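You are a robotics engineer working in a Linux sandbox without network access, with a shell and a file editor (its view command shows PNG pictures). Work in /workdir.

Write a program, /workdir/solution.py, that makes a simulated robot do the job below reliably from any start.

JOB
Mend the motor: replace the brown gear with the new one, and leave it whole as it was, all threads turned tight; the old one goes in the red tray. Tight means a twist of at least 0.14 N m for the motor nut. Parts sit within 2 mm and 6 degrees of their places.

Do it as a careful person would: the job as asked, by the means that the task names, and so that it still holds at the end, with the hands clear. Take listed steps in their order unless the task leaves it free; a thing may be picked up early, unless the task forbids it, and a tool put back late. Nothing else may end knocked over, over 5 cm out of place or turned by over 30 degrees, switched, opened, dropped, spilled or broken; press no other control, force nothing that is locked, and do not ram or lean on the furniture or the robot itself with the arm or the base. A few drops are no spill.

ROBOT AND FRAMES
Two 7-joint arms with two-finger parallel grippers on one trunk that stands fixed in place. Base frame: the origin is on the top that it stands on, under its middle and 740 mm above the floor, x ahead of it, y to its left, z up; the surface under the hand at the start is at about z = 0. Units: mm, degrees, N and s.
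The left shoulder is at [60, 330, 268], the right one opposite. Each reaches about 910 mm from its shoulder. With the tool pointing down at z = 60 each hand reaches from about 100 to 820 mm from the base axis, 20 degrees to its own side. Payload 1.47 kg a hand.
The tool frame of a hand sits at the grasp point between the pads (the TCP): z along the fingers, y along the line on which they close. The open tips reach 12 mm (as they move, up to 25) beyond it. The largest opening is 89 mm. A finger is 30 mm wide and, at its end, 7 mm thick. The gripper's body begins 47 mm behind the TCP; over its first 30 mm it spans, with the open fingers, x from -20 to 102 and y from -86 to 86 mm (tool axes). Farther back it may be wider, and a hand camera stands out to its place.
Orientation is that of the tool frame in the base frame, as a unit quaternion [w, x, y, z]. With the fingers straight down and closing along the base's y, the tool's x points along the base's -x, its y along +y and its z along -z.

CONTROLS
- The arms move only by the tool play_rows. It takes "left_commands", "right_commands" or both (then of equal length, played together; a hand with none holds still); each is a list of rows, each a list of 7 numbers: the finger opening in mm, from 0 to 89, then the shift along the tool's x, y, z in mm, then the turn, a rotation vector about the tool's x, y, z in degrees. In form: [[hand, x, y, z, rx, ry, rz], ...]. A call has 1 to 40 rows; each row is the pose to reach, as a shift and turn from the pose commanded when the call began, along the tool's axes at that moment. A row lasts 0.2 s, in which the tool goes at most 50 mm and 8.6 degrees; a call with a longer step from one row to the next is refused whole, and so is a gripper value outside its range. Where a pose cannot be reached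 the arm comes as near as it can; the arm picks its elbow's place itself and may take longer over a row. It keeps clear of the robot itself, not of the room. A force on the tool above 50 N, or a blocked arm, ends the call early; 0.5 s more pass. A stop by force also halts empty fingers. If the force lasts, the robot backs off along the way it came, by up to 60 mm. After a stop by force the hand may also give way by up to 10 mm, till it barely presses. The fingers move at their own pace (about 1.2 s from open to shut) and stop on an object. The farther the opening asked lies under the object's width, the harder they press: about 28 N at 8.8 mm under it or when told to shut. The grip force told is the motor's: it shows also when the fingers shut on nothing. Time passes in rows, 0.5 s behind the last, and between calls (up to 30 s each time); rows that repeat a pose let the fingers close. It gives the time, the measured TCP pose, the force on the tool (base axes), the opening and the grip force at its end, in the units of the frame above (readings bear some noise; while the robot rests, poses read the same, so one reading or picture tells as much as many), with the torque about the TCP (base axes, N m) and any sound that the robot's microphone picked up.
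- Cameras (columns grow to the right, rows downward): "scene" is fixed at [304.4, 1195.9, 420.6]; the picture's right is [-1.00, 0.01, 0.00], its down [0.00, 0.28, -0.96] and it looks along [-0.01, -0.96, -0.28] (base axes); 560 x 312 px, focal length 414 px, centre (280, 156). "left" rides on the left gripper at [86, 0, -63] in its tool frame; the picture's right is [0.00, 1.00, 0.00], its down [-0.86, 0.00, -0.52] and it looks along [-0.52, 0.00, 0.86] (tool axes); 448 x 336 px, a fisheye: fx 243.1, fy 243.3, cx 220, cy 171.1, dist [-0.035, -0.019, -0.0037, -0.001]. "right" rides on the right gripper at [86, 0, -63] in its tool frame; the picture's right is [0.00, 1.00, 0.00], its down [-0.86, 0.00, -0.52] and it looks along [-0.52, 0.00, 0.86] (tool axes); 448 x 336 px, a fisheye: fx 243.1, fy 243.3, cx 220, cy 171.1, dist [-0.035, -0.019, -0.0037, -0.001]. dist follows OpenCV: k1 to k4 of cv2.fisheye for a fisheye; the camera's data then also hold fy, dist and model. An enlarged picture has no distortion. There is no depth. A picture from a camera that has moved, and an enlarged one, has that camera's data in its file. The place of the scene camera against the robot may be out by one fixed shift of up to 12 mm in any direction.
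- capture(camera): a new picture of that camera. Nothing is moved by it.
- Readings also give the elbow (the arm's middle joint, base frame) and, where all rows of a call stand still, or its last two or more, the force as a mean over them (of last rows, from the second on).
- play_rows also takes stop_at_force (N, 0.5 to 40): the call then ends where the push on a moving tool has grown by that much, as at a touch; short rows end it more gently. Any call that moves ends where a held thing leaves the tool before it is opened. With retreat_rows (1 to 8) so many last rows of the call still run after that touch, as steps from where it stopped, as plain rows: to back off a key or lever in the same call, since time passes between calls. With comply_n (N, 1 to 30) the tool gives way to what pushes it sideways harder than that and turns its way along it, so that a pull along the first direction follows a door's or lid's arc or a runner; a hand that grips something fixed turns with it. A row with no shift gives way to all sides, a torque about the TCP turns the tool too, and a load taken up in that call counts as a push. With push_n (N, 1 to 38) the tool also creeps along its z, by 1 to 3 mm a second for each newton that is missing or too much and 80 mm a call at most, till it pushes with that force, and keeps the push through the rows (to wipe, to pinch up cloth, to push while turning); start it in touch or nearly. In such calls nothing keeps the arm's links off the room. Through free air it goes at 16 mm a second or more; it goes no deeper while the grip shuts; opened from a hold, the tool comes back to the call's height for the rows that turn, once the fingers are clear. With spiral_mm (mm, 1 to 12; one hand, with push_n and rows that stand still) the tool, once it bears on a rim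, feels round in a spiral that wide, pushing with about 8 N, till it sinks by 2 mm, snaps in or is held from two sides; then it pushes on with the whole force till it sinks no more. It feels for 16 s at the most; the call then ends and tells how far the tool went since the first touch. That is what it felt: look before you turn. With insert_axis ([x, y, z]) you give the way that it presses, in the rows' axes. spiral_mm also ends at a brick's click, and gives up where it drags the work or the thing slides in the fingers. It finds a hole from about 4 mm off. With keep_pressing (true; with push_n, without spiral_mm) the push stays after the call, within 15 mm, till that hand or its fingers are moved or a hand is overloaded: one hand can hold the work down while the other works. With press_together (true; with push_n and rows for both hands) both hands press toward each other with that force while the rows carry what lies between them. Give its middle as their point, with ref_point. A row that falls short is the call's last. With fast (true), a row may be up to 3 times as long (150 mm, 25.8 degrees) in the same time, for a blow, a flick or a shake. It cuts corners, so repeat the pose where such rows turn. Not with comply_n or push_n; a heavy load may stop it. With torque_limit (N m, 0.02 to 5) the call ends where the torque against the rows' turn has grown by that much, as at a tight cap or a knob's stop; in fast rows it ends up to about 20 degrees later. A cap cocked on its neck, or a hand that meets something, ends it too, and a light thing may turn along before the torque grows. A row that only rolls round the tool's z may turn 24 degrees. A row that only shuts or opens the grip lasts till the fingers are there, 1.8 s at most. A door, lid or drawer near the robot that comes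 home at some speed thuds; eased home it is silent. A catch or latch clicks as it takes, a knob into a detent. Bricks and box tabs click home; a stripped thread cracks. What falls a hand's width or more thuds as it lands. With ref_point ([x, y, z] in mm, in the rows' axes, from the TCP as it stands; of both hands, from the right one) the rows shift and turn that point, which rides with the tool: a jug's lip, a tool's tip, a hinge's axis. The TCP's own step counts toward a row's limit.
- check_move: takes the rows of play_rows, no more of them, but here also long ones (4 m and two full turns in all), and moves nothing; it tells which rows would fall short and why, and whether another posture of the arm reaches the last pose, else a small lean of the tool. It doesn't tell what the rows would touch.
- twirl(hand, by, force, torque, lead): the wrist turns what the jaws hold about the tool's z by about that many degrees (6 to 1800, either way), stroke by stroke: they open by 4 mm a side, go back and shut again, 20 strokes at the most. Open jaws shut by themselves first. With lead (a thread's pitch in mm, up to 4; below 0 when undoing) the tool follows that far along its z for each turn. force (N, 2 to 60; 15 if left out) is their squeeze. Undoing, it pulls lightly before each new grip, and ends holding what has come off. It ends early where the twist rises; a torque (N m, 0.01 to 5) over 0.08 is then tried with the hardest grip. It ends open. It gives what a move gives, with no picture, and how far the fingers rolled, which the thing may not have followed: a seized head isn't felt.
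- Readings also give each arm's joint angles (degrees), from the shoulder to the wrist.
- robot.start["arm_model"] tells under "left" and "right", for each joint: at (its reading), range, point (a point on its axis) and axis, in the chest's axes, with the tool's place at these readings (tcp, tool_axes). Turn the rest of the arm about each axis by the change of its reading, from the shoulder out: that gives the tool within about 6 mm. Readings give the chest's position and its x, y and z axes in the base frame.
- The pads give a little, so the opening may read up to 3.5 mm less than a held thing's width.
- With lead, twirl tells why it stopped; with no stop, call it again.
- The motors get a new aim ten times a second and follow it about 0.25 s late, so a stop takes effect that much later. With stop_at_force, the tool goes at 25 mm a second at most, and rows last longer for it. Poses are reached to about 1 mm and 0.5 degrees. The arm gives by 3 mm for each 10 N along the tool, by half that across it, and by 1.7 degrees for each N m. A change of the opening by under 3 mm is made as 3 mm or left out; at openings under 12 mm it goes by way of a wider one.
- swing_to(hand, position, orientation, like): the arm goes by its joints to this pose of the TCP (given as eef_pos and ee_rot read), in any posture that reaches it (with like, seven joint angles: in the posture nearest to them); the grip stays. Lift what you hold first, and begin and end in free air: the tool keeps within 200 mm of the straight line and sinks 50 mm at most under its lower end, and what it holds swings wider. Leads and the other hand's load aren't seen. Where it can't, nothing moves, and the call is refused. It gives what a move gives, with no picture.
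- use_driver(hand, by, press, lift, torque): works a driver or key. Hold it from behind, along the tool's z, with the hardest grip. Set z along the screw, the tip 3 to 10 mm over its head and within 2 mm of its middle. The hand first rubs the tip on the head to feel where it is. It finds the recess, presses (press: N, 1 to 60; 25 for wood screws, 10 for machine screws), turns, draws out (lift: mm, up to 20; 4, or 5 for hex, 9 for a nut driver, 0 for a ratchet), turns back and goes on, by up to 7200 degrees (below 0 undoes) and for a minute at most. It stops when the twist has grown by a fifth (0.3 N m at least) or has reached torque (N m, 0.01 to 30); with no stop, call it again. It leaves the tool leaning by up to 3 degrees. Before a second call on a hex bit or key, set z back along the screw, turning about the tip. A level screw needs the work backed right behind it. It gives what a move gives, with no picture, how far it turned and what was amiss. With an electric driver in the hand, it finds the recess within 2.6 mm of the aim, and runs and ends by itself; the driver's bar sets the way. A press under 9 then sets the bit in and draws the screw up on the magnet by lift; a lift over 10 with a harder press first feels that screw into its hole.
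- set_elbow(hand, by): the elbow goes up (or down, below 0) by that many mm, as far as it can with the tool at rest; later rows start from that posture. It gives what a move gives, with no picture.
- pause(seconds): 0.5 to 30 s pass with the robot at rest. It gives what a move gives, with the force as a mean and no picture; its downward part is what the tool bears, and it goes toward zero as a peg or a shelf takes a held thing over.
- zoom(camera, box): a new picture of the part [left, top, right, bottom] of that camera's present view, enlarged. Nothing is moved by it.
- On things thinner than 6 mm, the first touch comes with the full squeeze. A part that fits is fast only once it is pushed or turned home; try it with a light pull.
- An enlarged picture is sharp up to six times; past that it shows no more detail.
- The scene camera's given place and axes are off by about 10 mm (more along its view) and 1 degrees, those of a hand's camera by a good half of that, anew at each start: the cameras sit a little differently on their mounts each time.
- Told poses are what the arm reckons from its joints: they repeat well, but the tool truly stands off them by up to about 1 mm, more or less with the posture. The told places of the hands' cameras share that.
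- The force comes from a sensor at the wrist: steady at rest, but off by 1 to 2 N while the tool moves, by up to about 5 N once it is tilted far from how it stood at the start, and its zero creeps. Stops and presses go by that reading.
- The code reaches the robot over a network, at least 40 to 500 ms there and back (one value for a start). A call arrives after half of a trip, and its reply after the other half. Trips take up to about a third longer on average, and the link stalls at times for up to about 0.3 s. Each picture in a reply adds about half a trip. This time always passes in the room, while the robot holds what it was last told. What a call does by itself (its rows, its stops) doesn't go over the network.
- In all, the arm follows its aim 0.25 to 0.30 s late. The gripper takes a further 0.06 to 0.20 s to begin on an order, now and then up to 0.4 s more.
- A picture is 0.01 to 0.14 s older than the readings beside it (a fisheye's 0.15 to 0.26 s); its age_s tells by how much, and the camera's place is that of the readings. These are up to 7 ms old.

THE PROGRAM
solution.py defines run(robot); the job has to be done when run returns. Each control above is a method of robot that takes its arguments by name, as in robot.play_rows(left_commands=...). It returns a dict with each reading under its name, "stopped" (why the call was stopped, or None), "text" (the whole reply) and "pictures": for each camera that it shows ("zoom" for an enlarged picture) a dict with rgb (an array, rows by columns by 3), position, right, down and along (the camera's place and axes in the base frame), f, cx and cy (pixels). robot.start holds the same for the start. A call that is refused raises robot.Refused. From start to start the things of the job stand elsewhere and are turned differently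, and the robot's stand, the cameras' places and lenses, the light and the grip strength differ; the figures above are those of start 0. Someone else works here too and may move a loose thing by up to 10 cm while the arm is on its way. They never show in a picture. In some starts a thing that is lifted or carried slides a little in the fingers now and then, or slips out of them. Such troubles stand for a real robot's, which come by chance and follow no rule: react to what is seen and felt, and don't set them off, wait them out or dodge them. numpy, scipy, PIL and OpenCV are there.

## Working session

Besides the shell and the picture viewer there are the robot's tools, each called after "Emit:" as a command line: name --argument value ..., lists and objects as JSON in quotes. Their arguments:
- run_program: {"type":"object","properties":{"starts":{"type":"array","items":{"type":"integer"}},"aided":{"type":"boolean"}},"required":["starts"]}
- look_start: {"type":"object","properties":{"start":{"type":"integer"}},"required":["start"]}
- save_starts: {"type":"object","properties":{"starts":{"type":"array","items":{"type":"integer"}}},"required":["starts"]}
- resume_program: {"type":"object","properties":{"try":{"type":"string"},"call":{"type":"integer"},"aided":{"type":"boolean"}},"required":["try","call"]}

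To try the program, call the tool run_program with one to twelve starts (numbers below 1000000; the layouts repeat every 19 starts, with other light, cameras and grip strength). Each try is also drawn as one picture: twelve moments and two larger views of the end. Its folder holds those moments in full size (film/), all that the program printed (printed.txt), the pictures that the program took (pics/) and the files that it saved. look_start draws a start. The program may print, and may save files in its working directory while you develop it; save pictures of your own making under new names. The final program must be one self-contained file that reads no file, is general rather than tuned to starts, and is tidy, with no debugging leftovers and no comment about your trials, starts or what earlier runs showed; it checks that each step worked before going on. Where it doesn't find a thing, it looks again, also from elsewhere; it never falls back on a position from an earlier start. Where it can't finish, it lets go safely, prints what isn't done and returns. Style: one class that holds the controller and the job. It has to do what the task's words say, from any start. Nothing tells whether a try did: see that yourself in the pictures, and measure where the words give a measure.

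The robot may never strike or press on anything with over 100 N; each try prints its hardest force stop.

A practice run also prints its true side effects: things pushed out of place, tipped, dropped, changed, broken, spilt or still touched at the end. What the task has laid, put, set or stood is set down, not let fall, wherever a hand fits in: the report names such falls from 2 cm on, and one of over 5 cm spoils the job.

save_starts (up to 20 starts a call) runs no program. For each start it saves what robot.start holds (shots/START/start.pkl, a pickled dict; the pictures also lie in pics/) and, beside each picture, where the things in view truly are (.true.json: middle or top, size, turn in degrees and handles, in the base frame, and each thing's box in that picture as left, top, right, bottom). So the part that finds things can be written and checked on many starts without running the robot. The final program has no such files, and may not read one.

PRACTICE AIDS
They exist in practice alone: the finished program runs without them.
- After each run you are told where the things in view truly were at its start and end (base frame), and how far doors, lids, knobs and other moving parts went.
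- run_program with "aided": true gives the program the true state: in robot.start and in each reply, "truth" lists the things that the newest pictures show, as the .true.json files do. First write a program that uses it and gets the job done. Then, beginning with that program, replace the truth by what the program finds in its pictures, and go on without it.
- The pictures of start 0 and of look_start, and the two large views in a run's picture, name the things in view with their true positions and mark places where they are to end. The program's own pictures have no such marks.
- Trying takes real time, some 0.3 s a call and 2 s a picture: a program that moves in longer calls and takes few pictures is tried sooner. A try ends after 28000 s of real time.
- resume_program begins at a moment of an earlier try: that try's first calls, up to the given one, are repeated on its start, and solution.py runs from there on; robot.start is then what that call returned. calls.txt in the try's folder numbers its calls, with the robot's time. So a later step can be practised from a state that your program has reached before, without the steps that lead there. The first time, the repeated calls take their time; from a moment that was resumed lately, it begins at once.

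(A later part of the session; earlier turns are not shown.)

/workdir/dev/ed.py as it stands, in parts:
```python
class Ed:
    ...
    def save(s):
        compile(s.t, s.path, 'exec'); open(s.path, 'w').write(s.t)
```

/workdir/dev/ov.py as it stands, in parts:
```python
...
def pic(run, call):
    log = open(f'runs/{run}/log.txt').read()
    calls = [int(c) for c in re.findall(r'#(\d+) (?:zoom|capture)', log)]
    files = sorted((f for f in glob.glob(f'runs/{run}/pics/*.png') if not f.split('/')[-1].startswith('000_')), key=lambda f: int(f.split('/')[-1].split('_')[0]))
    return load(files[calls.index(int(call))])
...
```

Emit:
run_program --starts '[1,2,3,4,6,7,8,9,10,11,12,14]' --aided true

```text
start 1: the program ran to its end; ended at 685 s after 509 calls; force stops 0; side effects: none; picture: runs/026_start1/film.png
truly, at the start (base frame, mm): gear middle [416.0, 426.0, 26.0], turned -135.0 degrees; motor shell middle [227.0, 190.0, 83.0], turned -135.0 degrees; red axle washer middle [227.0, 190.0, 124.0], turned -135.0 degrees; motor nut middle [227.0, 190.0, 134.0], turned -135.0 degrees; red tray top [504.0, 479.0, 16.0], turned -135.0 degrees; hub motor leaflet middle [441.0, 59.0, 133.0], turned -134.0 degrees; red tray middle [504.0, 479.0, 24.0], turned -135.0 degrees; motor core middle [227.0, 190.0, 74.0], turned -135.0 degrees; motor parts board middle [373.0, 291.0, 10.0], turned -135.0 degrees
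truly, at the end (base frame, mm): gear middle [208.0, 209.0, 81.0], turned -134.0 degrees; gear middle [253.0, 197.0, 81.0], turned -135.0 degrees; blue gear retainer middle [222.0, 195.0, 94.0], turned -135.0 degrees; axle bearing middle [227.0, 189.0, 105.0], turned -137.0 degrees; motor shell middle [227.0, 189.0, 83.0], turned -134.0 degrees; red axle washer middle [377.0, 135.0, 10.0], turned 173.0 degrees; motor nut middle [512.0, 376.0, 20.0], turned 17.0 degrees; brown gear middle [503.0, 477.0, 22.0], turned -135.0 degrees; red tray top [504.0, 479.0, 16.0], turned -135.0 degrees; motor parts board middle [373.0, 291.0, 10.0], turned -135.0 degrees; red tray middle [504.0, 479.0, 24.0], turned -135.0 degrees; motor core middle [227.0, 190.0, 74.0], turned -135.0 degrees
Setback: the washer slipped out of the fingers
Setback: the washer slipped out of the fingers
Setback: the washer was not found
Setback: the washer was not found
Setback: the washer was not found
Setback: the washer was not found
Not done: put on washer, put on nut

start 2: the program ran to its end; ended at 589 s after 234 calls; force stops 0; side effects: none; picture: runs/026_start2/film.png
truly, at the start (base frame, mm): gear middle [416.0, 426.0, 26.0], turned -135.0 degrees; motor shell middle [227.0, 190.0, 83.0], turned -135.0 degrees; red axle washer middle [227.0, 190.0, 124.0], turned -135.0 degrees; motor nut middle [227.0, 190.0, 134.0], turned -135.0 degrees; red tray top [504.0, 479.0, 16.0], turned -135.0 degrees; hub motor leaflet middle [435.0, 57.0, 133.0], turned -135.0 degrees; red tray middle [504.0, 479.0, 24.0], turned -135.0 degrees; motor core middle [227.0, 190.0, 74.0], turned -135.0 degrees
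truly, at the end (base frame, mm): gear middle [208.0, 209.0, 81.0], turned -135.0 degrees; gear middle [253.0, 198.0, 81.0], turned -134.0 degrees; blue gear retainer middle [222.0, 195.0, 94.0], turned -135.0 degrees; axle bearing middle [227.0, 190.0, 105.0], turned -137.0 degrees; motor shell middle [228.0, 190.0, 83.0], turned -134.0 degrees; red axle washer middle [228.0, 190.0, 124.0], turned -135.0 degrees; motor nut middle [227.0, 190.0, 134.0], turned 28.0 degrees; brown gear middle [504.0, 478.0, 22.0], turned -135.0 degrees; red tray top [504.0, 479.0, 16.0], turned -135.0 degrees; motor core middle [227.0, 190.0, 74.0], turned -135.0 degrees; hub motor leaflet middle [435.0, 57.0, 133.0], turned -135.0 degrees; motor parts board middle [373.0, 292.0, 10.0], turned -135.0 degrees
The motor is mended.

start 3: the program ran to its end; ended at 514 s after 230 calls; force stops 0; side effects: none; picture: runs/026_start3/film.png
truly, at the start (base frame, mm): gear middle [416.0, 426.0, 26.0], turned -135.0 degrees; motor shell middle [227.0, 190.0, 83.0], turned -135.0 degrees; red axle washer middle [227.0, 190.0, 124.0], turned -135.0 degrees; motor nut middle [227.0, 190.0, 134.0], turned -135.0 degrees; red tray top [504.0, 479.0, 16.0], turned -135.0 degrees; hub motor leaflet middle [446.0, 43.0, 133.0], turned -134.0 degrees; red tray middle [504.0, 479.0, 24.0], turned -135.0 degrees; motor parts board middle [373.0, 291.0, 10.0], turned -135.0 degrees; motor core middle [227.0, 190.0, 74.0], turned -135.0 degrees
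truly, at the end (base frame, mm): gear middle [208.0, 209.0, 81.0], turned -135.0 degrees; gear middle [253.0, 197.0, 81.0], turned -135.0 degrees; blue gear retainer middle [222.0, 194.0, 94.0], turned -135.0 degrees; axle bearing middle [227.0, 189.0, 105.0], turned -137.0 degrees; motor shell middle [227.0, 190.0, 83.0], turned -134.0 degrees; red axle washer middle [227.0, 189.0, 124.0], turned -133.0 degrees; motor nut middle [227.0, 190.0, 134.0], turned 29.0 degrees; brown gear middle [505.0, 478.0, 22.0], turned -135.0 degrees; red tray top [504.0, 478.0, 16.0], turned -135.0 degrees; motor core middle [227.0, 190.0, 74.0], turned -135.0 degrees; hub motor leaflet middle [446.0, 43.0, 133.0], turned -134.0 degrees; motor parts board middle [373.0, 291.0, 10.0], turned -135.0 degrees
The motor is mended.

start 4: the program ran to its end; ended at 608 s after 240 calls; force stops 0; side effects: none; picture: runs/026_start4/film.png
truly, at the start (base frame, mm): gear middle [451.0, 532.0, 26.0], turned -135.0 degrees; motor shell middle [262.0, 296.0, 83.0], turned -135.0 degrees; red axle washer middle [262.0, 296.0, 124.0], turned -135.0 degrees; motor nut middle [262.0, 296.0, 134.0], turned -135.0 degrees; red tray top [539.0, 585.0, 16.0], turned -135.0 degrees; hub motor leaflet middle [412.0, 98.0, 133.0], turned -135.0 degrees; motor parts board middle [409.0, 398.0, 10.0], turned -135.0 degrees; red tray middle [539.0, 585.0, 24.0], turned -135.0 degrees; motor core middle [262.0, 296.0, 74.0], turned -135.0 degrees
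truly, at the end (base frame, mm): gear middle [244.0, 316.0, 81.0], turned -135.0 degrees; gear middle [289.0, 304.0, 81.0], turned -135.0 degrees; blue gear retainer middle [258.0, 301.0, 94.0], turned -135.0 degrees; axle bearing middle [263.0, 296.0, 105.0], turned -137.0 degrees; motor shell middle [263.0, 297.0, 83.0], turned -134.0 degrees; red axle washer middle [262.0, 297.0, 124.0], turned -134.0 degrees; motor nut middle [263.0, 297.0, 134.0], turned 59.0 degrees; brown gear middle [540.0, 585.0, 22.0], turned -135.0 degrees; red tray top [539.0, 585.0, 16.0], turned -135.0 degrees; motor core middle [263.0, 297.0, 74.0], turned -135.0 degrees; hub motor leaflet middle [412.0, 98.0, 133.0], turned -135.0 degrees; motor parts board middle [409.0, 398.0, 10.0], turned -135.0 degrees
The motor is mended.

start 6: the program ran to its end; ended at 429 s after 226 calls; force stops 0; side effects: none; picture: runs/026_start6/film.png
truly, at the start (base frame, mm): gear middle [451.0, 532.0, 26.0], turned -135.0 degrees; motor shell middle [262.0, 296.0, 83.0], turned -135.0 degrees; red axle washer middle [262.0, 296.0, 124.0], turned -135.0 degrees; motor nut middle [262.0, 296.0, 134.0], turned -135.0 degrees; red tray top [539.0, 585.0, 16.0], turned -135.0 degrees; hub motor leaflet middle [486.0, 171.0, 133.0], turned -135.0 degrees; motor parts board middle [409.0, 398.0, 10.0], turned -135.0 degrees; motor core middle [262.0, 296.0, 74.0], turned -135.0 degrees; red tray middle [539.0, 585.0, 24.0], turned -135.0 degrees
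truly, at the end (base frame, mm): gear middle [244.0, 315.0, 81.0], turned -135.0 degrees; gear middle [289.0, 303.0, 81.0], turned -135.0 degrees; blue gear retainer middle [258.0, 301.0, 94.0], turned -135.0 degrees; axle bearing middle [263.0, 296.0, 105.0], turned -138.0 degrees; motor shell middle [263.0, 296.0, 83.0], turned -135.0 degrees; red axle washer middle [263.0, 296.0, 125.0], turned -135.0 degrees; motor nut middle [553.0, 485.0, 20.0], turned 17.0 degrees; brown gear middle [540.0, 584.0, 22.0], turned -135.0 degrees; red tray top [539.0, 585.0, 16.0], turned -135.0 degrees; red tray middle [539.0, 585.0, 24.0], turned -135.0 degrees; motor parts board middle [409.0, 397.0, 10.0], turned -135.0 degrees; purple plug middle [775.0, 413.0, 6.0], turned 45.0 degrees; hub motor leaflet middle [486.0, 171.0, 133.0], turned -135.0 degrees; purple plug middle [805.0, 443.0, 6.0], turned 45.0 degrees; blue plug middle [850.0, 488.0, 6.0], turned 45.0 degrees; red lead middle [782.0, 286.0, 3.0]
Setback: the nut could not be gripped
Setback: the nut could not be gripped
Setback: the nut could not be gripped
Setback: the nut could not be gripped
Setback: the nut could not be gripped
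Setback: the nut could not be gripped
Not done: put on nut

start 7: the program ran to its end; ended at 525 s after 229 calls; force stops 0; side effects: none; picture: runs/026_start7/film.png
truly, at the start (base frame, mm): gear middle [451.0, 532.0, 26.0], turned -135.0 degrees; motor shell middle [262.0, 296.0, 83.0], turned -135.0 degrees; red axle washer middle [262.0, 296.0, 124.0], turned -135.0 degrees; motor nut middle [262.0, 296.0, 134.0], turned -135.0 degrees; red tray top [539.0, 585.0, 16.0], turned -135.0 degrees; motor parts board middle [409.0, 398.0, 10.0], turned -135.0 degrees; hub motor leaflet middle [471.0, 155.0, 133.0], turned -135.0 degrees; red tray middle [539.0, 585.0, 24.0], turned -135.0 degrees; motor core middle [262.0, 296.0, 74.0], turned -135.0 degrees
truly, at the end (base frame, mm): gear middle [243.0, 315.0, 81.0], turned -134.0 degrees; gear middle [288.0, 303.0, 81.0], turned -135.0 degrees; blue gear retainer middle [258.0, 301.0, 94.0], turned -135.0 degrees; axle bearing middle [263.0, 296.0, 105.0], turned -137.0 degrees; motor shell middle [262.0, 296.0, 83.0], turned -135.0 degrees; red axle washer middle [263.0, 296.0, 124.0], turned -135.0 degrees; motor nut middle [262.0, 296.0, 134.0], turned 60.0 degrees; brown gear middle [540.0, 585.0, 22.0], turned -135.0 degrees; red tray top [539.0, 585.0, 16.0], turned -135.0 degrees; motor core middle [262.0, 296.0, 74.0], turned -135.0 degrees; hub motor leaflet middle [471.0, 155.0, 133.0], turned -135.0 degrees; motor parts board middle [409.0, 397.0, 10.0], turned -135.0 degrees
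The motor is mended.

start 8: the program ran to its end; ended at 554 s after 246 calls; force stops 0; side effects: none; picture: runs/026_start8/film.png
truly, at the start (base frame, mm): gear middle [416.0, 426.0, 26.0], turned -135.0 degrees; motor shell middle [227.0, 190.0, 83.0], turned -135.0 degrees; red axle washer middle [227.0, 190.0, 124.0], turned -135.0 degrees; motor nut middle [227.0, 190.0, 134.0], turned -135.0 degrees; red tray top [504.0, 479.0, 16.0], turned -135.0 degrees; hub motor leaflet middle [435.0, 38.0, 133.0], turned -137.0 degrees; red tray middle [504.0, 479.0, 24.0], turned -135.0 degrees; motor core middle [227.0, 190.0, 74.0], turned -135.0 degrees; motor parts board middle [373.0, 291.0, 10.0], turned -135.0 degrees
truly, at the end (base frame, mm): gear middle [208.0, 209.0, 81.0], turned -134.0 degrees; gear middle [253.0, 197.0, 81.0], turned -134.0 degrees; blue gear retainer middle [222.0, 195.0, 94.0], turned -135.0 degrees; axle bearing middle [227.0, 190.0, 105.0], turned -138.0 degrees; motor shell middle [227.0, 190.0, 83.0], turned -135.0 degrees; red axle washer middle [227.0, 190.0, 124.0], turned -135.0 degrees; motor nut middle [227.0, 190.0, 134.0], turned 29.0 degrees; brown gear middle [506.0, 479.0, 22.0], turned -135.0 degrees; red tray top [504.0, 479.0, 16.0], turned -135.0 degrees; motor core middle [227.0, 190.0, 74.0], turned -135.0 degrees; hub motor leaflet middle [435.0, 38.0, 133.0], turned -137.0 degrees; motor parts board middle [373.0, 291.0, 10.0], turned -135.0 degrees
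Setback: the new gear slipped out of the fingers
The motor is mended.

start 9: the program ran to its end; ended at 544 s after 247 calls; force stops 0; side effects: none; picture: runs/026_start9/film.png
truly, at the start (base frame, mm): gear middle [416.0, 426.0, 26.0], turned -135.0 degrees; motor shell middle [227.0, 190.0, 83.0], turned -135.0 degrees; red axle washer middle [227.0, 190.0, 124.0], turned -135.0 degrees; motor nut middle [227.0, 190.0, 134.0], turned -135.0 degrees; red tray top [504.0, 479.0, 16.0], turned -135.0 degrees; hub motor leaflet middle [436.0, 53.0, 133.0], turned -135.0 degrees; motor core middle [227.0, 190.0, 74.0], turned -135.0 degrees; motor parts board middle [373.0, 291.0, 10.0], turned -135.0 degrees; red tray middle [504.0, 479.0, 24.0], turned -135.0 degrees
truly, at the end (base frame, mm): gear middle [208.0, 210.0, 81.0], turned -137.0 degrees; gear middle [253.0, 198.0, 81.0], turned -136.0 degrees; blue gear retainer middle [222.0, 195.0, 94.0], turned -135.0 degrees; axle bearing middle [227.0, 191.0, 105.0], turned -136.0 degrees; motor shell middle [227.0, 191.0, 83.0], turned -136.0 degrees; red axle washer middle [227.0, 191.0, 124.0], turned -135.0 degrees; motor nut middle [227.0, 191.0, 134.0], turned 29.0 degrees; brown gear middle [505.0, 480.0, 22.0], turned -135.0 degrees; red tray top [504.0, 479.0, 16.0], turned -135.0 degrees; motor core middle [227.0, 191.0, 74.0], turned -135.0 degrees; hub motor leaflet middle [436.0, 53.0, 133.0], turned -135.0 degrees; motor parts board middle [373.0, 292.0, 10.0], turned -135.0 degrees
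Setback: the retainer slipped out of the fingers
The motor is mended.

start 10: the program ran to its end; ended at 510 s after 239 calls; force stops 0; side effects: none; picture: runs/026_start10/film.png
truly, at the start (base frame, mm): gear middle [416.0, 426.0, 26.0], turned -135.0 degrees; motor shell middle [227.0, 190.0, 83.0], turned -135.0 degrees; red axle washer middle [227.0, 190.0, 124.0], turned -135.0 degrees; motor nut middle [227.0, 190.0, 134.0], turned -135.0 degrees; red tray top [504.0, 479.0, 16.0], turned -135.0 degrees; hub motor leaflet middle [466.0, 73.0, 133.0], turned -135.0 degrees; motor core middle [227.0, 190.0, 74.0], turned -135.0 degrees; red tray middle [504.0, 479.0, 24.0], turned -135.0 degrees; motor parts board middle [373.0, 291.0, 10.0], turned -135.0 degrees
truly, at the end (base frame, mm): gear middle [208.0, 209.0, 81.0], turned -135.0 degrees; gear middle [253.0, 197.0, 81.0], turned -135.0 degrees; blue gear retainer middle [222.0, 195.0, 94.0], turned -135.0 degrees; axle bearing middle [227.0, 189.0, 105.0], turned -137.0 degrees; motor shell middle [227.0, 189.0, 83.0], turned -135.0 degrees; red axle washer middle [227.0, 189.0, 124.0], turned -135.0 degrees; motor nut middle [227.0, 190.0, 134.0], turned 30.0 degrees; brown gear middle [505.0, 478.0, 22.0], turned -135.0 degrees; red tray top [504.0, 479.0, 16.0], turned -135.0 degrees; motor core middle [227.0, 190.0, 74.0], turned -135.0 degrees; hub motor leaflet middle [466.0, 73.0, 133.0], turned -135.0 degrees; motor parts board middle [373.0, 291.0, 10.0], turned -135.0 degrees
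Setback: the nut slipped out of the fingers
The motor is mended.

start 11: the program ran to its end; ended at 729 s after 364 calls; force stops 0; side effects: none; picture: runs/026_start11/film.png
truly, at the start (base frame, mm): gear middle [416.0, 426.0, 26.0], turned -135.0 degrees; motor shell middle [227.0, 190.0, 83.0], turned -135.0 degrees; red axle washer middle [227.0, 190.0, 124.0], turned -135.0 degrees; motor nut middle [227.0, 190.0, 134.0], turned -135.0 degrees; red tray top [504.0, 479.0, 16.0], turned -135.0 degrees; hub motor leaflet middle [437.0, 47.0, 133.0], turned -135.0 degrees; motor core middle [227.0, 190.0, 74.0], turned -135.0 degrees; red tray middle [504.0, 479.0, 24.0], turned -135.0 degrees
truly, at the end (base frame, mm): gear middle [208.0, 209.0, 81.0], turned -135.0 degrees; gear middle [253.0, 197.0, 81.0], turned -135.0 degrees; blue gear retainer middle [222.0, 195.0, 94.0], turned -134.0 degrees; axle bearing middle [227.0, 190.0, 105.0], turned -138.0 degrees; motor shell middle [228.0, 190.0, 83.0], turned -135.0 degrees; red axle washer middle [227.0, 191.0, 124.0], turned -140.0 degrees; motor nut middle [227.0, 191.0, 134.0], turned -142.0 degrees; brown gear middle [504.0, 478.0, 22.0], turned -135.0 degrees; red tray top [504.0, 479.0, 16.0], turned -135.0 degrees; motor core middle [227.0, 191.0, 74.0], turned -135.0 degrees; hub motor leaflet middle [437.0, 47.0, 133.0], turned -135.0 degrees; motor parts board middle [373.0, 292.0, 10.0], turned -135.0 degrees
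Setback: the nut could not be gripped
Setback: the nut was not found
Setback: the nut could not be gripped
Setback: the nut could not be gripped
The motor is mended.

start 12: the program ran to its end; ended at 537 s after 439 calls; force stops 0; side effects: none; picture: runs/026_start12/film.png
truly, at the start (base frame, mm): gear middle [416.0, 497.0, 26.0], turned -135.0 degrees; motor shell middle [227.0, 261.0, 83.0], turned -135.0 degrees; red axle washer middle [227.0, 261.0, 124.0], turned -135.0 degrees; motor nut middle [227.0, 261.0, 134.0], turned -135.0 degrees; red tray top [504.0, 550.0, 16.0], turned -135.0 degrees; hub motor leaflet middle [400.0, 86.0, 133.0], turned -136.0 degrees; motor parts board middle [373.0, 362.0, 10.0], turned -135.0 degrees; red tray middle [504.0, 550.0, 24.0], turned -135.0 degrees; motor core middle [227.0, 261.0, 74.0], turned -135.0 degrees
truly, at the end (base frame, mm): gear middle [208.0, 280.0, 81.0], turned -135.0 degrees; gear middle [220.0, 235.0, 81.0], turned -133.0 degrees; gear middle [253.0, 268.0, 81.0], turned -134.0 degrees; blue gear retainer middle [222.0, 266.0, 94.0], turned -135.0 degrees; axle bearing middle [463.0, 360.0, 26.0], turned -142.0 degrees; motor shell middle [369.0, 323.0, 51.0], turned -134.0 degrees; red axle washer middle [453.0, 409.0, 15.0], turned -135.0 degrees; motor nut middle [513.0, 446.0, 20.0], turned 17.0 degrees; brown gear middle [505.0, 549.0, 22.0], turned -135.0 degrees; red tray top [504.0, 550.0, 16.0], turned -135.0 degrees; motor parts board middle [373.0, 362.0, 10.0], turned -135.0 degrees; motor core middle [227.0, 261.0, 74.0], turned -135.0 degrees; hub motor leaflet middle [458.0, -30.0, 133.0], turned -160.0 degrees; red tray middle [504.0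, 550.0, 24.0], turned -135.0 degrees
Setback: the retainer did not sit in its place
Setback: the bearing could not be gripped
Setback: the bearing slipped out of the fingers
Setback: the bearing was not found
Setback: the bearing was not found
Setback: the bearing was not found
Setback: the bearing was not found
Not done: put on bearing, put on shell, put on washer, put on nut

start 14: the program ran to its end; ended at 563 s after 238 calls; force stops 0; side effects: none; picture: runs/026_start14/film.png
truly, at the start (base frame, mm): gear middle [416.0, 426.0, 26.0], turned -135.0 degrees; motor shell middle [227.0, 190.0, 83.0], turned -135.0 degrees; red axle washer middle [227.0, 190.0, 124.0], turned -135.0 degrees; motor nut middle [227.0, 190.0, 134.0], turned -135.0 degrees; red tray top [504.0, 479.0, 16.0], turned -135.0 degrees; hub motor leaflet middle [438.0, 44.0, 133.0], turned -136.0 degrees; motor parts board middle [373.0, 291.0, 10.0], turned -135.0 degrees; motor core middle [227.0, 190.0, 74.0], turned -135.0 degrees; red tray middle [504.0, 479.0, 24.0], turned -135.0 degrees
truly, at the end (base frame, mm): gear middle [208.0, 208.0, 81.0], turned -135.0 degrees; gear middle [253.0, 196.0, 81.0], turned -135.0 degrees; blue gear retainer middle [223.0, 194.0, 94.0], turned -135.0 degrees; axle bearing middle [228.0, 189.0, 105.0], turned -136.0 degrees; motor shell middle [228.0, 189.0, 83.0], turned -135.0 degrees; red axle washer middle [227.0, 190.0, 124.0], turned -133.0 degrees; motor nut middle [227.0, 190.0, 134.0], turned -46.0 degrees; brown gear middle [504.0, 478.0, 22.0], turned -135.0 degrees; red tray top [504.0, 479.0, 16.0], turned -135.0 degrees; motor core middle [227.0, 190.0, 74.0], turned -135.0 degrees; hub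 motor leaflet middle [438.0, 44.0, 133.0], turned -136.0 degrees; motor parts board middle [373.0, 291.0, 10.0], turned -135.0 degrees
The motor is mended.
```

```bash
cd /workdir; cat > dev/sb.sh <<'EOF'
#!/bin/bash
# sb.sh run nth before after [width]: log around the nth setback
n=$(grep -n SETBACK runs/$1/log.txt | sed -n "$2p" | cut -d: -f1)
sed -n "$((n-$3)),$((n+$4))p" runs/$1/log.txt | sed -e 's/ j=\[[^]]*\]//' -e 's/stopped in row/STOP/' -e 's/ (left hand): the force on the tool changed.*//' -e "s/{'stop_at_force': \([0-9]*\)}/sf\1/" -e 's/  */ /g' | cut -c1-${5:-170}
EOF
chmod +x dev/sb.sh; dev/sb.sh 026_start6 1 8 8; echo; dev/sb.sh 026_start11 1 8 14; echo; dev/sb.sh 026_start1 1 3 8;  echo; dev/sb.sh 026_start1 2 4 22 230
```

```text
#196 t=386.4 play p=[534.8, 463.8, 124.5] y=-133.8 F=[0.1, -0.1, 0.5] Mz=0.01 w=29.2 
#197 zoom red axle washer [263.0, 296.0, 125.0] y-135.0 t0
 fit nut loose=0 share=0.78 [554.11 482.96 12. -43.17 0. 0. ] [ 0.51 -0.25 0. 0.13 0. 0. ]
 fit shaded nut loose=0 share=0.48 [556.78 485.79 12. -43.34 0. 0. ] [ 3.19 2.58 0. -0.04 0. 0. ]
 fit nut loose=1 share=0.78 [554.12 482.98 12.01 -43.2 0.11 -0.1 ] [ 0.53 -0.23 0.01 0.1 0.11 -0.1 ]
#198 t=388.4 play p=[553.6, 482.7, 57.7] y=-133.3 F=[-0.1, 0.0, 0.8] Mz=0.01 w=29.2 
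#199 t=390.0 play sf5 p=[554.0, 483.1, 44.0] y=-133.3 F=[-0.1, 0.3, 1.7] Mz=0.01 w=29.2 STOP 4
#200 t=391.6 play p=[554.2, 483.0, 89.5] y=-133.3 F=[-0.1, -0.1, 0.3] Mz=0.0 w=29.2 
 SETBACK the nut could not be gripped
#201 t=393.4 play p=[535.3, 463.5, 124.5] y=-133.8 F=[0.0, 0.0, 0.5] Mz=0.01 w=29.2 
#202 zoom 
 fit nut loose=0 share=0.79 [554.1 482.77 12. -43.17 0. 0. ] [-0. -0.19 0. -0. 0. 0. ]
 fit shaded nut loose=0 share=0.50 [556.81 485.6 12. -43.61 0. 0. ] [ 2.71 2.64 0. -0.44 0. 0. ]
 fit nut loose=1 share=0.79 [554.02 482.72 11.66 -43.13 0.11 0.01] [-0.09 -0.25 -0.34 0.04 0.11 0.01]
#203 t=395.4 play p=[553.8, 482.7, 57.9] y=-133.3 F=[0.1, -0.2, 0.6] Mz=0.01 w=29.2 
#204 t=397.1 play sf5 p=[554.5, 482.8, 44.2] y=-133.3 F=[-0.4, 0.5, 1.6] Mz=0.01 w=29.2 STOP 4
#205 t=398.6 play p=[553.4, 482.5, 88.7] y=-133.3 F=[0.0, 0.0, 0.4] Mz=0.01 w=29.2 

#189 zoom red axle washer [227.0, 190.0, 125.0] y-134.0 t0
 fit nut loose=0 share=0.85 [513.08 375.37 12. -43.52 0. 0. ] [-0.12 0.05 0. 0.19 0. 0. ]
 fit shaded nut loose=0 share=0.48 [515.95 378.44 12. -43.31 0. 0. ] [2.75 3.13 0. 0.41 0. 0. ]
 fit nut loose=1 share=0.85 [513.14 375.46 12.3 -43.52 0.08 0.02] [-0.06 0.15 0.3 0.2 0.08 0.02]
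#190 t=419.9 play p=[513.4, 374.8, 58.2] y=-133.8 F=[-0.1, 0.1, 0.7] Mz=0.0 w=29.2 
#191 t=421.4 play sf5 p=[513.6, 375.2, 39.2] y=-133.7 F=[-0.2, 0.1, 0.8] Mz=0.0 w=29.2 
#192 t=423.2 play p=[513.6, 375.2, 39.3] y=-133.7 F=[-0.3, 0.1, 0.7] Mz=0.0 w=0.0 
#193 t=425.6 play p=[513.1, 375.6, 84.4] y=-133.7 F=[-0.3, 0.1, 0.6] Mz=0.0 w=28.1 
 SETBACK the nut could not be gripped
#194 t=427.5 play p=[494.7, 355.9, 125.3] y=-133.7 F=[-0.5, 0.1, 0.7] Mz=0.01 w=28.1 
#195 zoom motor nut [469.0, 408.0, 20.0] y11.0 t0
 fit nut loose=0 share=0.01 [489.61 361.73 12. -15.5 0. 0. ] [-23.47 -13.63 0. 28.02 0. 0. ]
 fit shaded nut loose=0 share=0.00 [-245.87 186.43 12. -13.19 0. 0. ] [-758.95 -188.94 0. 30.33 0. 0. ]
 fit nut loose=1 share=0.00 [488.01 364.22 18.79 -14.73 -0.86 -2.74] [-25.06 -11.15 6.79 28.79 -0.86 -2.74]
#196 t=429.6 swin {'position': [485.40903488984543, 346.4812485722808, 340.0]} p=[485.4, 346.4, 340.2] y=-133.8 F=[-0.2, -0.1, 0.4] Mz=0.0 w=28.1 
#197 t=430.6 play p=[485.4, 346.5, 340.1] y=-133.8 F=[-0.3, 0.0, 0.6] Mz=0.0 w=28.1 
#198 zoom 
 search nut [513.08 375.37] [ 0.5 470.48 403.57 35. ] [ 0.49 466.88 404.17 12. ] [ 0.47 478.28 406.57 60. ] [ 0.45 486.68 404.17 105. ]
#199 zoom 
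 fit nut loose=1 share=0.50 [ 470.73 408.92 11.54 -168.68 4.29 -3.49] [ 0.25 5.36 -23.46 -3.45 4.29 -3.49]
#200 zoom 
 fit nut loose=1 share=0.51 [ 470.01 409.22 9.65 -168.53 5.19 -1.91] [ 3.13 5.06 -2.35 -3.3 5.19 -1.91]
#201 zoom 

#179 t=415.0 play p=[399.0, 300.8, 181.4] y=-110.9 F=[0.3, -0.1, -0.1] Mz=-0.01 w=0.0 heard: thud | STOP 8 (left hand): the held thing left the tool; the commanded pose i
#180 t=416.4 paus {'seconds': 0.5} p=[399.1, 300.8, 181.5] y=-110.9 F=[0.3, 0.2, 0.0] Mz=-0.01 w=0.0 
#181 t=417.9 play p=[399.1, 300.8, 181.4] y=-110.9 F=[0.2, 0.3, -0.1] Mz=-0.01 w=32.0 
 SETBACK the washer slipped out of the fingers
#182 t=418.9 play p=[399.1, 300.8, 181.4] y=-110.9 F=[0.3, 0.1, 0.0] Mz=-0.01 w=32.0 
#183 t=420.0 swin {'position': [399.0, 300.8, 181.4]} p=[399.1, 300.8, 181.4] y=-110.9 F=[0.3, 0.2, 0.0] Mz=-0.01 w=32.0 
#184 t=422.0 play p=[414.5, 294.5, 125.0] y=-111.0 F=[0.4, 0.1, 0.1] Mz=0.0 w=32.0 
#185 zoom red axle washer [448.0, 337.0, 15.0] y-133.0 t0
 fit washer loose=0 share=0.05 [ 433.52 324.86 12. -133.44 0. 0. ] [8.7 5.11 0. 0. 0. 0. ]
 fit washer loose=1 share=0.06 [ 433.48 322.67 10.07 -133.44 -14.62 2.21] [ 8.67 2.91 -1.93 0. -14.62 2.21]
#186 t=424.3 swin {'position': [397.18408876649795, 290.8332052471604, 340.0]} p=[397.1, 291.1, 340.2] y=-133.8 F=[0.1, 0.7, -0.3] Mz=-0.01 w=32.0 
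#187 t=425.3 play p=[397.3, 291.1, 339.9] y=-133.8 F=[0.1, 0.3, -0.1] Mz=-0.01 w=32.0 

#194 t=434.9 play p=[447.3, 336.5, 37.3] y=-111.1 F=[0.2, 0.3, 0.6] Mz=0.0 w=23.0 
#195 t=438.4 play p=[224.2, 171.3, 181.8] y=-111.0 F=[0.2, 0.1, 0.1] Mz=0.0 w=0.0 heard: thud | STOP 14 (left hand): the held thing left the tool; the commanded pose is now the measured one
#196 t=439.8 paus {'seconds': 0.5} p=[224.3, 171.4, 181.6] y=-111.0 F=[0.3, 0.0, 0.0] Mz=0.0 w=0.0 
#197 t=440.8 play p=[224.3, 171.4, 181.6] y=-111.0 F=[0.2, 0.1, 0.1] Mz=0.0 w=32.0 
 SETBACK the washer slipped out of the fingers
#198 t=441.8 play p=[224.3, 171.4, 181.6] y=-111.0 F=[0.3, 0.0, 0.0] Mz=0.0 w=32.0 
#199 t=442.9 swin {'position': [224.2, 171.3, 181.8]} p=[224.3, 171.4, 181.6] y=-111.0 F=[0.3, 0.1, 0.0] Mz=0.0 w=32.0 
#200 t=444.8 play p=[326.7, 229.0, 176.9] y=-111.0 F=[0.0, 0.0, 0.0] Mz=-0.01 w=32.0 
#201 zoom red axle washer [377.0, 135.0, 10.0] y173.0 t131
 fit washer loose=0 share=0.00 [ 336.61 253.81 12. -133.53 0. 0. ] [0.6 0. 0. 0. 0. 0. ]
 fit washer loose=1 share=0.00 [ 336.61 253.81 12. -133.53 0. 0. ] [0.6 0. 0. 0. 0. 0. ]
#202 t=446.8 swin {'position': [308.37871162703453, 224.88905677628233, 340.0]} p=[308.5, 224.9, 339.5] y=-133.7 F=[0.2, 0.5, -0.6] Mz=0.0 w=32.0 
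#203 t=447.8 play p=[308.5, 224.8, 340.2] y=-133.7 F=[0.1, 0.2, 0.0] Mz=0.0 w=32.0 
#204 zoom 
 search washer [336.01 253.81] [ 0.94 376.21 136.81 12. ] [ 0.84 375.01 145.21 35. ] [ 0.66 373.21 154.21 60. ] [ 0.38 372.01 162.61 85. ]
#205 zoom 
 fit washer loose=1 share=0.88 [ 375.39 134.01 6.3 -133.69 -3.54 31.85] [-0.82 -2.8 -5.7 0. -3.54 31.85]
#206 zoom 
 fit washer loose=1 share=0.65 [ 373.84 139.1 19.72 -133.69 -10.76 15.32] [ -1.17 -6.11 -15.28 0. -10.76 15.32]
#207 zoom 
 fit washer loose=1 share=0.62 [ 373.84 139.93 22.04 -133.69 -10.19 16.02] [ 0.63 -14.28 -37.96 0. -10.19 16.02]
#208 t=452.9 swin {'position': [420.0, 310.0, 400.0]} p=[419.9, 310.0, 400.3] y=-45.0 F=[-0.3, 0.2, -0.4] Mz=-0.01 w=32.0 
#209 t=453.9 play p=[419.9, 309.9, 400.2] y=-45.2 F=[-0.2, 0.3, -0.5] Mz=0.0 w=32.0 
#210 zoom 
 search washer [250. 230.] [ 0.92 375.4 139.4 12. ] [ 0.84 375.4 149.6 35. ] [ 0.72 375.4 161. 60. ] [ 0.5 375.4 171.8 85. ]
#211 zoom 
 fit washer loose=1 share=0.88 [ 374.46 133.75 3.07 -133.69 -10.56 37.05] [ -0.94 -5.65 -8.93 0. -10.56 37.05]
```

```bash
cd /workdir && dev/sb.sh 026_start12 1 20 62 200
```

```text
 fit retainer loose=1 share=0.71 [ 379.75 425.14 12.74 -104.69 -0.19 0.24] [-0.27 0.14 -0.51 -0.04 0.07 -0.02]
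#126 t=288.0 play p=[379.6, 424.8, 63.3] y=-110.9 F=[0.0, 0.0, 0.4] Mz=0.0 w=33.3 
#127 t=289.5 play sf5 p=[380.1, 425.1, 46.1] y=-110.9 F=[0.2, -0.1, 0.5] Mz=0.01 w=33.3 
#128 t=291.0 play p=[379.9, 424.9, 45.8] y=-110.9 F=[0.0, -0.1, 0.4] Mz=0.0 w=20.5 
#129 t=294.6 play p=[215.8, 235.8, 182.0] y=-110.9 F=[0.1, -0.1, 0.1] Mz=0.0 w=20.5 
#130 zoom gear [220.0, 235.0, 81.0] y-135.0 t0; gear [253.0, 268.0, 81.0] y-134.0 t0; blue gear retainer [211.0, 240.0, 156.0] y-134.0 t0
 fit gear set loose=0 share=0.62 [226.87 261.25 75. 134.79 0. 0. ] [ 0.99 0.11 0. -0.26 0. 0. ]
#131 zoom 
 fit retainer loose=0 share=0.32 [ 215.99 236.87 149.44 -104.46 0. 0. ] [0.07 0.74 0. 0.4 0. 0. ]
 fit retainer loose=1 share=0.47 [ 215.54 235.87 148.4 -104.54 -0.07 -0.08] [-0.39 -0.26 -1.04 0.32 -0.07 -0.08]
 offset [-0.03 -0.27 33.6 ] [ 0.35 -0. 32.56] 0.32
#132 t=296.4 play p=[215.9, 235.8, 181.9] y=-111.8 F=[0.0, 0.0, 0.1] Mz=0.0 w=20.5 
#133 t=297.6 play p=[227.0, 261.0, 182.1] y=-111.8 F=[0.0, -0.3, 0.4] Mz=0.0 w=20.5 
#134 t=300.9 play sf10 p=[227.1, 261.1, 120.1] y=-111.8 F=[-0.8, 0.7, 3.9] Mz=0.05 w=20.5 
 lowered -0.5
#135 t=303.0 play p=[226.9, 260.8, 165.2] y=-111.8 F=[0.0, -0.3, 0.4] Mz=0.0 w=29.7 
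#136 t=304.7 play p=[226.6, 261.1, 150.0] y=-111.8 F=[0.0, -0.1, 0.5] Mz=0.01 w=14.5 
#137 t=307.4 play sf8 p=[227.6, 260.7, 127.7] y=-111.8 F=[0.7, -0.8, 0.6] Mz=-0.02 w=14.5 STOP 9
 proud retainer 1.53
#138 t=308.6 play p=[226.8, 261.2, 175.7] y=-111.8 F=[-0.1, -0.2, 0.2] Mz=0.0 w=14.5 
 SETBACK the retainer did not sit in its place
#139 t=309.9 swin {'position': [226.86876988475404, 261.245135398038, 200.0]} p=[227.1, 261.2, 200.3] y=-133.7 F=[-0.1, -0.2, 0.3] Mz=-0.01 w=14.5 
#140 t=311.6 play p=[217.1, 236.3, 176.8] y=-111.3 F=[0.1, -0.4, 0.5] Mz=0.0 w=30.4 
#141 zoom gear [220.0, 235.0, 81.0] y-133.0 t0; blue gear retainer [222.0, 265.0, 94.0] y-135.0 t0
 fit retainer loose=0 share=0.31 [ 226.81 261.48 88.53 -105.58 0. 0. ] [-0.06 0.23 0. -0.37 0. 0. ]
 fit retainer loose=1 share=0.35 [ 226.69 260.8 87.04 -105.3 0.23 -0.26] [-0.18 -0.44 -1.49 -0.1 0.23 -0.26]
#142 t=313.6 play p=[226.2, 261.8, 139.0] y=-111.8 F=[0.0, -0.2, 0.3] Mz=0.01 w=30.4 
#143 t=315.1 play sf5 p=[226.8, 261.5, 121.3] y=-111.8 F=[0.0, -0.2, 0.4] Mz=0.0 w=30.4 
#144 t=316.6 play p=[226.7, 261.5, 121.2] y=-111.8 F=[0.0, -0.1, 0.4] Mz=0.0 w=20.5 
#145 t=319.4 play sf14 p=[226.7, 261.7, 174.1] y=-111.8 F=[0.1, -0.2, 0.0] Mz=0.0 w=20.5 
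#146 t=321.1 play p=[217.0, 235.7, 181.9] y=-111.3 F=[0.2, -0.1, 0.2] Mz=0.0 w=20.5 
#147 zoom gear [208.0, 280.0, 81.0] y-135.0 t0; blue gear retainer [212.0, 240.0, 155.0] y-134.0 t0
 fit gear set loose=0 share=0.62 [226.46 261.33 75. 134.99 0. 0. ] [-0.41 0.09 0. -0.06 0. 0. ]
#148 zoom 
 fit retainer loose=0 share=0.22 [ 216.78 236.86 149.23 -104.45 0. 0. ] [-0.23 1.14 0. 0.41 0. 0. ]
 fit retainer loose=1 share=0.47 [ 215.97 235.29 147.2 -104.58 -0.14 0.1 ] [-1.04 -0.43 -2.03 0.29 -0.14 0.1 ]
 offset [-0.76 -0.81 34.7 ] [ 0.02 0. 32.67] 0.29
#149 t=322.8 play p=[217.0, 235.8, 181.9] y=-111.3 F=[0.0, -0.2, 0.2] Mz=0.0 w=20.5 
#150 t=324.1 play p=[227.1, 262.1, 181.8] y=-111.3 F=[-0.1, -0.2, 0.1] Mz=0.0 w=20.5 
#151 t=327.4 play sf10 p=[227.5, 261.7, 121.2] y=-111.3 F=[-0.6, -0.2, 1.7] Mz=0.0 w=20.5 
 lowered -0.5
#152 t=329.5 play p=[227.6, 261.5, 165.8] y=-111.8 F=[-0.3, -0.3, 0.4] Mz=-0.01 w=29.7 
#153 t=330.9 play p=[226.8, 260.9, 150.3] y=-111.9 F=[0.0, -0.1, 0.5] Mz=0.01 w=14.5 
#154 t=333.7 play sf8 p=[227.6, 261.1, 126.1] y=-111.8 F=[0.0, -0.1, 1.1] Mz=0.0 w=14.5 STOP 9
 proud retainer -0.07
#155 t=334.9 play p=[226.4, 261.2, 177.4] y=-111.8 F=[-0.2, 0.0, 0.4] Mz=0.0 w=14.5 
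#156 t=337.8 play p=[418.9, 354.8, 124.4] y=-118.7 F=[0.0, -0.3, 0.4] Mz=0.0 w=36.3 
#157 zoom blue gear retainer [222.0, 266.0, 94.0] y-135.0 t0
 fit bearing loose=0 share=0.98 [ 432.32 378.44 12. -133.72 0. 0. ] [ 0.06 -0.11 0. 0. 0. 0. ]
 fit bearing loose=1 share=1.00 [ 432.58 378.89 13.53 -133.72 -0.25 0.17] [ 0.32 0.35 1.53 0. -0.25 0.17]
#158 t=340.0 play p=[432.7, 378.2, 49.3] y=-118.7 F=[-0.2, -0.2, 0.4] Mz=0.0 w=39.6 
#159 t=341.4 play sf5 p=[433.1, 378.1, 44.6] y=-118.7 F=[-0.4, 0.0, 1.3] Mz=-0.01 w=39.6 STOP 3
#160 t=343.1 play p=[431.9, 378.3, 89.5] y=-118.7 F=[0.2, -0.3, 0.4] Mz=0.0 w=35.6 
 SETBACK the bearing could not be gripped
#161 t=345.0 play p=[419.0, 354.9, 124.5] y=-118.7 F=[-0.2, 0.0, 0.3] Mz=0.0 w=35.6 
#162 zoom axle bearing [460.0, 368.0, 16.0] y-135.0 t0
 fit bearing loose=0 share=0.04 [ 439.27 369.95 12. -133.72 0. 0. ] [ 6.95 -8.49 0. 0. 0. 0. ]
 fit bearing loose=1 share=0.02 [ 462.55 408.07 131.91 -133.72 -16.27 -65.68] [ 30.23 29.64 119.91 0. -16.27 -65.68]
#163 t=346.8 swin {'position': [404.6761720734162, 349.5273815821845, 340.0]} p=[404.4, 349.5, 340.6] y=-133.7 F=[-0.1, 0.0, 0.5] Mz=0.0 w=35.6 
#164 t=347.7 play p=[404.6, 349.5, 340.2] y=-133.8 F=[0.0, 0.0, 0.4] Mz=0.0 w=35.6 
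#165 zoom 
 search bearing [432.32 378.44] [ 1. 459.32 367.04 12. ] [ 0.96 459.32 368.84 35. ] [ 0.7 452.12 409.04 12. ] [ 0.56 459.32 371.24 60. ]
#166 zoom 
 fit bearing loose=1 share=1.00 [ 459.38 367.37 13. -133.72 -0.15 -0.44] [ 0.06 0.33 1. 0. -0.15 -0.44]
#167 t=351.2 play p=[446.6, 343.3, 125.0] y=-118.6 F=[-0.1, -0.3, 0.8] Mz=0.0 w=35.6 
#168 zoom 
 fit bearing loose=0 share=1.00 [ 459.28 368.26 13. -133.72 0. 0. ] [-0.09 0.9 0. 0. 0. 0. ]
 fit bearing loose=1 share=0.97 [ 459.49 368.54 13.91 -133.72 -0.28 -0.03] [ 0.11 1.18 0.91 0. -0.13 0.41]
#169 t=353.3 play p=[459.1, 368.0, 50.1] y=-118.6 F=[0.0, -0.3, 0.3] Mz=0.0 w=38.3 
#170 t=354.6 play sf5 p=[459.1, 367.9, 38.8] y=-118.6 F=[0.0, -0.3, 0.7] Mz=0.0 w=38.3 
#171 t=356.1 play p=[459.1, 368.0, 39.0] y=-118.6 F=[-0.1, 0.0, 0.9] Mz=0.0 w=27.1 
#172 t=357.7 play p=[458.8, 367.7, 182.2] y=-118.6 F=[-0.1, -0.4, 0.3] Mz=0.0 w=0.0 heard: thud | STOP 6 (left hand): the held thing left the tool; the commanded pose is now the measured one
#173 t=358.9 paus {'seconds': 0.5} p=[459.2, 367.8, 182.2] y=-118.6 F=[-0.1, -0.4, 0.3] Mz=0.0 w=0.0 
#174 t=360.3 play p=[459.2, 367.8, 182.2] y=-118.6 F=[0.0, -0.4, 0.3] Mz=0.0 w=36.0 
 SETBACK the bearing slipped out of the fingers
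#175 t=361.2 play p=[459.2, 367.8, 182.2] y=-118.6 F=[0.0, -0.5, 0.4] Mz=0.0 w=36.0 
#176 t=362.1 swin {'position': [458.8, 367.7, 182.2]} p=[459.2, 367.8, 182.2] y=-118.6 F=[0.0, -0.4, 0.4] Mz=0.0 w=36.0 
#177 t=363.9 play p=[446.3, 344.2, 125.0] y=-118.6 F=[-0.1, -0.3, 0.4] Mz=0.0 w=36.0 
#178 zoom axle bearing [463.0, 360.0, 26.0] y-142.0 t90
 fit bearing loose=0 share=0.04 [ 456.62 374.02 12. -133.56 0. 0. ] [-2.62 5.99 0. 0. 0. 0. ]
 fit bearing loose=1 share=0.00 [ 477.13 388.87 75.52 -133.56 77.59 71.62] [17.89 20.84 63.52 0. 77.59 71.62]
#179 t=365.7 swin {'position': [431.59788316623053, 339.12190258329053, 340.0]} p=[431.8, 339.3, 340.7] y=-133.6 F=[0.1, -0.2, 0.5] Mz=0.01 w=36.0 
#180 t=366.6 play p=[431.8, 339.4, 339.9] y=-133.7 F=[0.1, -0.2, 0.4] Mz=0.0 w=36.0 
```

```bash
cd /workdir && cat > dev/pp.py <<'EOF'
"""pp.py out ncols scale run:call ...  raw pictures by call number"""
import sys; sys.path.insert(0, 'dev')
from ov import *
n, sc = int(sys.argv[2]), float(sys.argv[3]); tiles = []
for a in sys.argv[4:]:
    run, call = a.split(':'); im = pic(run, call)['rgb']; t = np.zeros((448, 448, 3), np.uint8); t[:im.shape[0], :im.shape[1]] = im[:448, :448]
    cv2.putText(t, a, (4, 14), 0, 0.5, (255, 255, 0), 1); tiles.append(cv2.resize(t, None, fx=sc, fy=sc, interpolation=cv2.INTER_AREA))
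tiles += [tiles[0] * 0] * (-len(tiles) % n)
Image.fromarray(np.vstack([np.hstack(tiles[i:i + n]) for i in range(0, len(tiles), n)])).save(sys.argv[1])
EOF
dev/sb.sh 026_start12 3 -8 40 200 | grep -v "^ fit.*share=0.[0-4]"; rm -f /tmp/m.png; python3 dev/pp.py /tmp/m.png 3 1 026_start1:204 026_start1:205 026_start1:211 026_start12:178 026_start12:181 026_start6:197 026_start11:198 026_start11:200 026_start11:195; ls /tmp/m.png
```

```text
/tmp/m.pngdev/sb.sh: line 4: n--8: arithmetic syntax error in expression (error token is "8")
```

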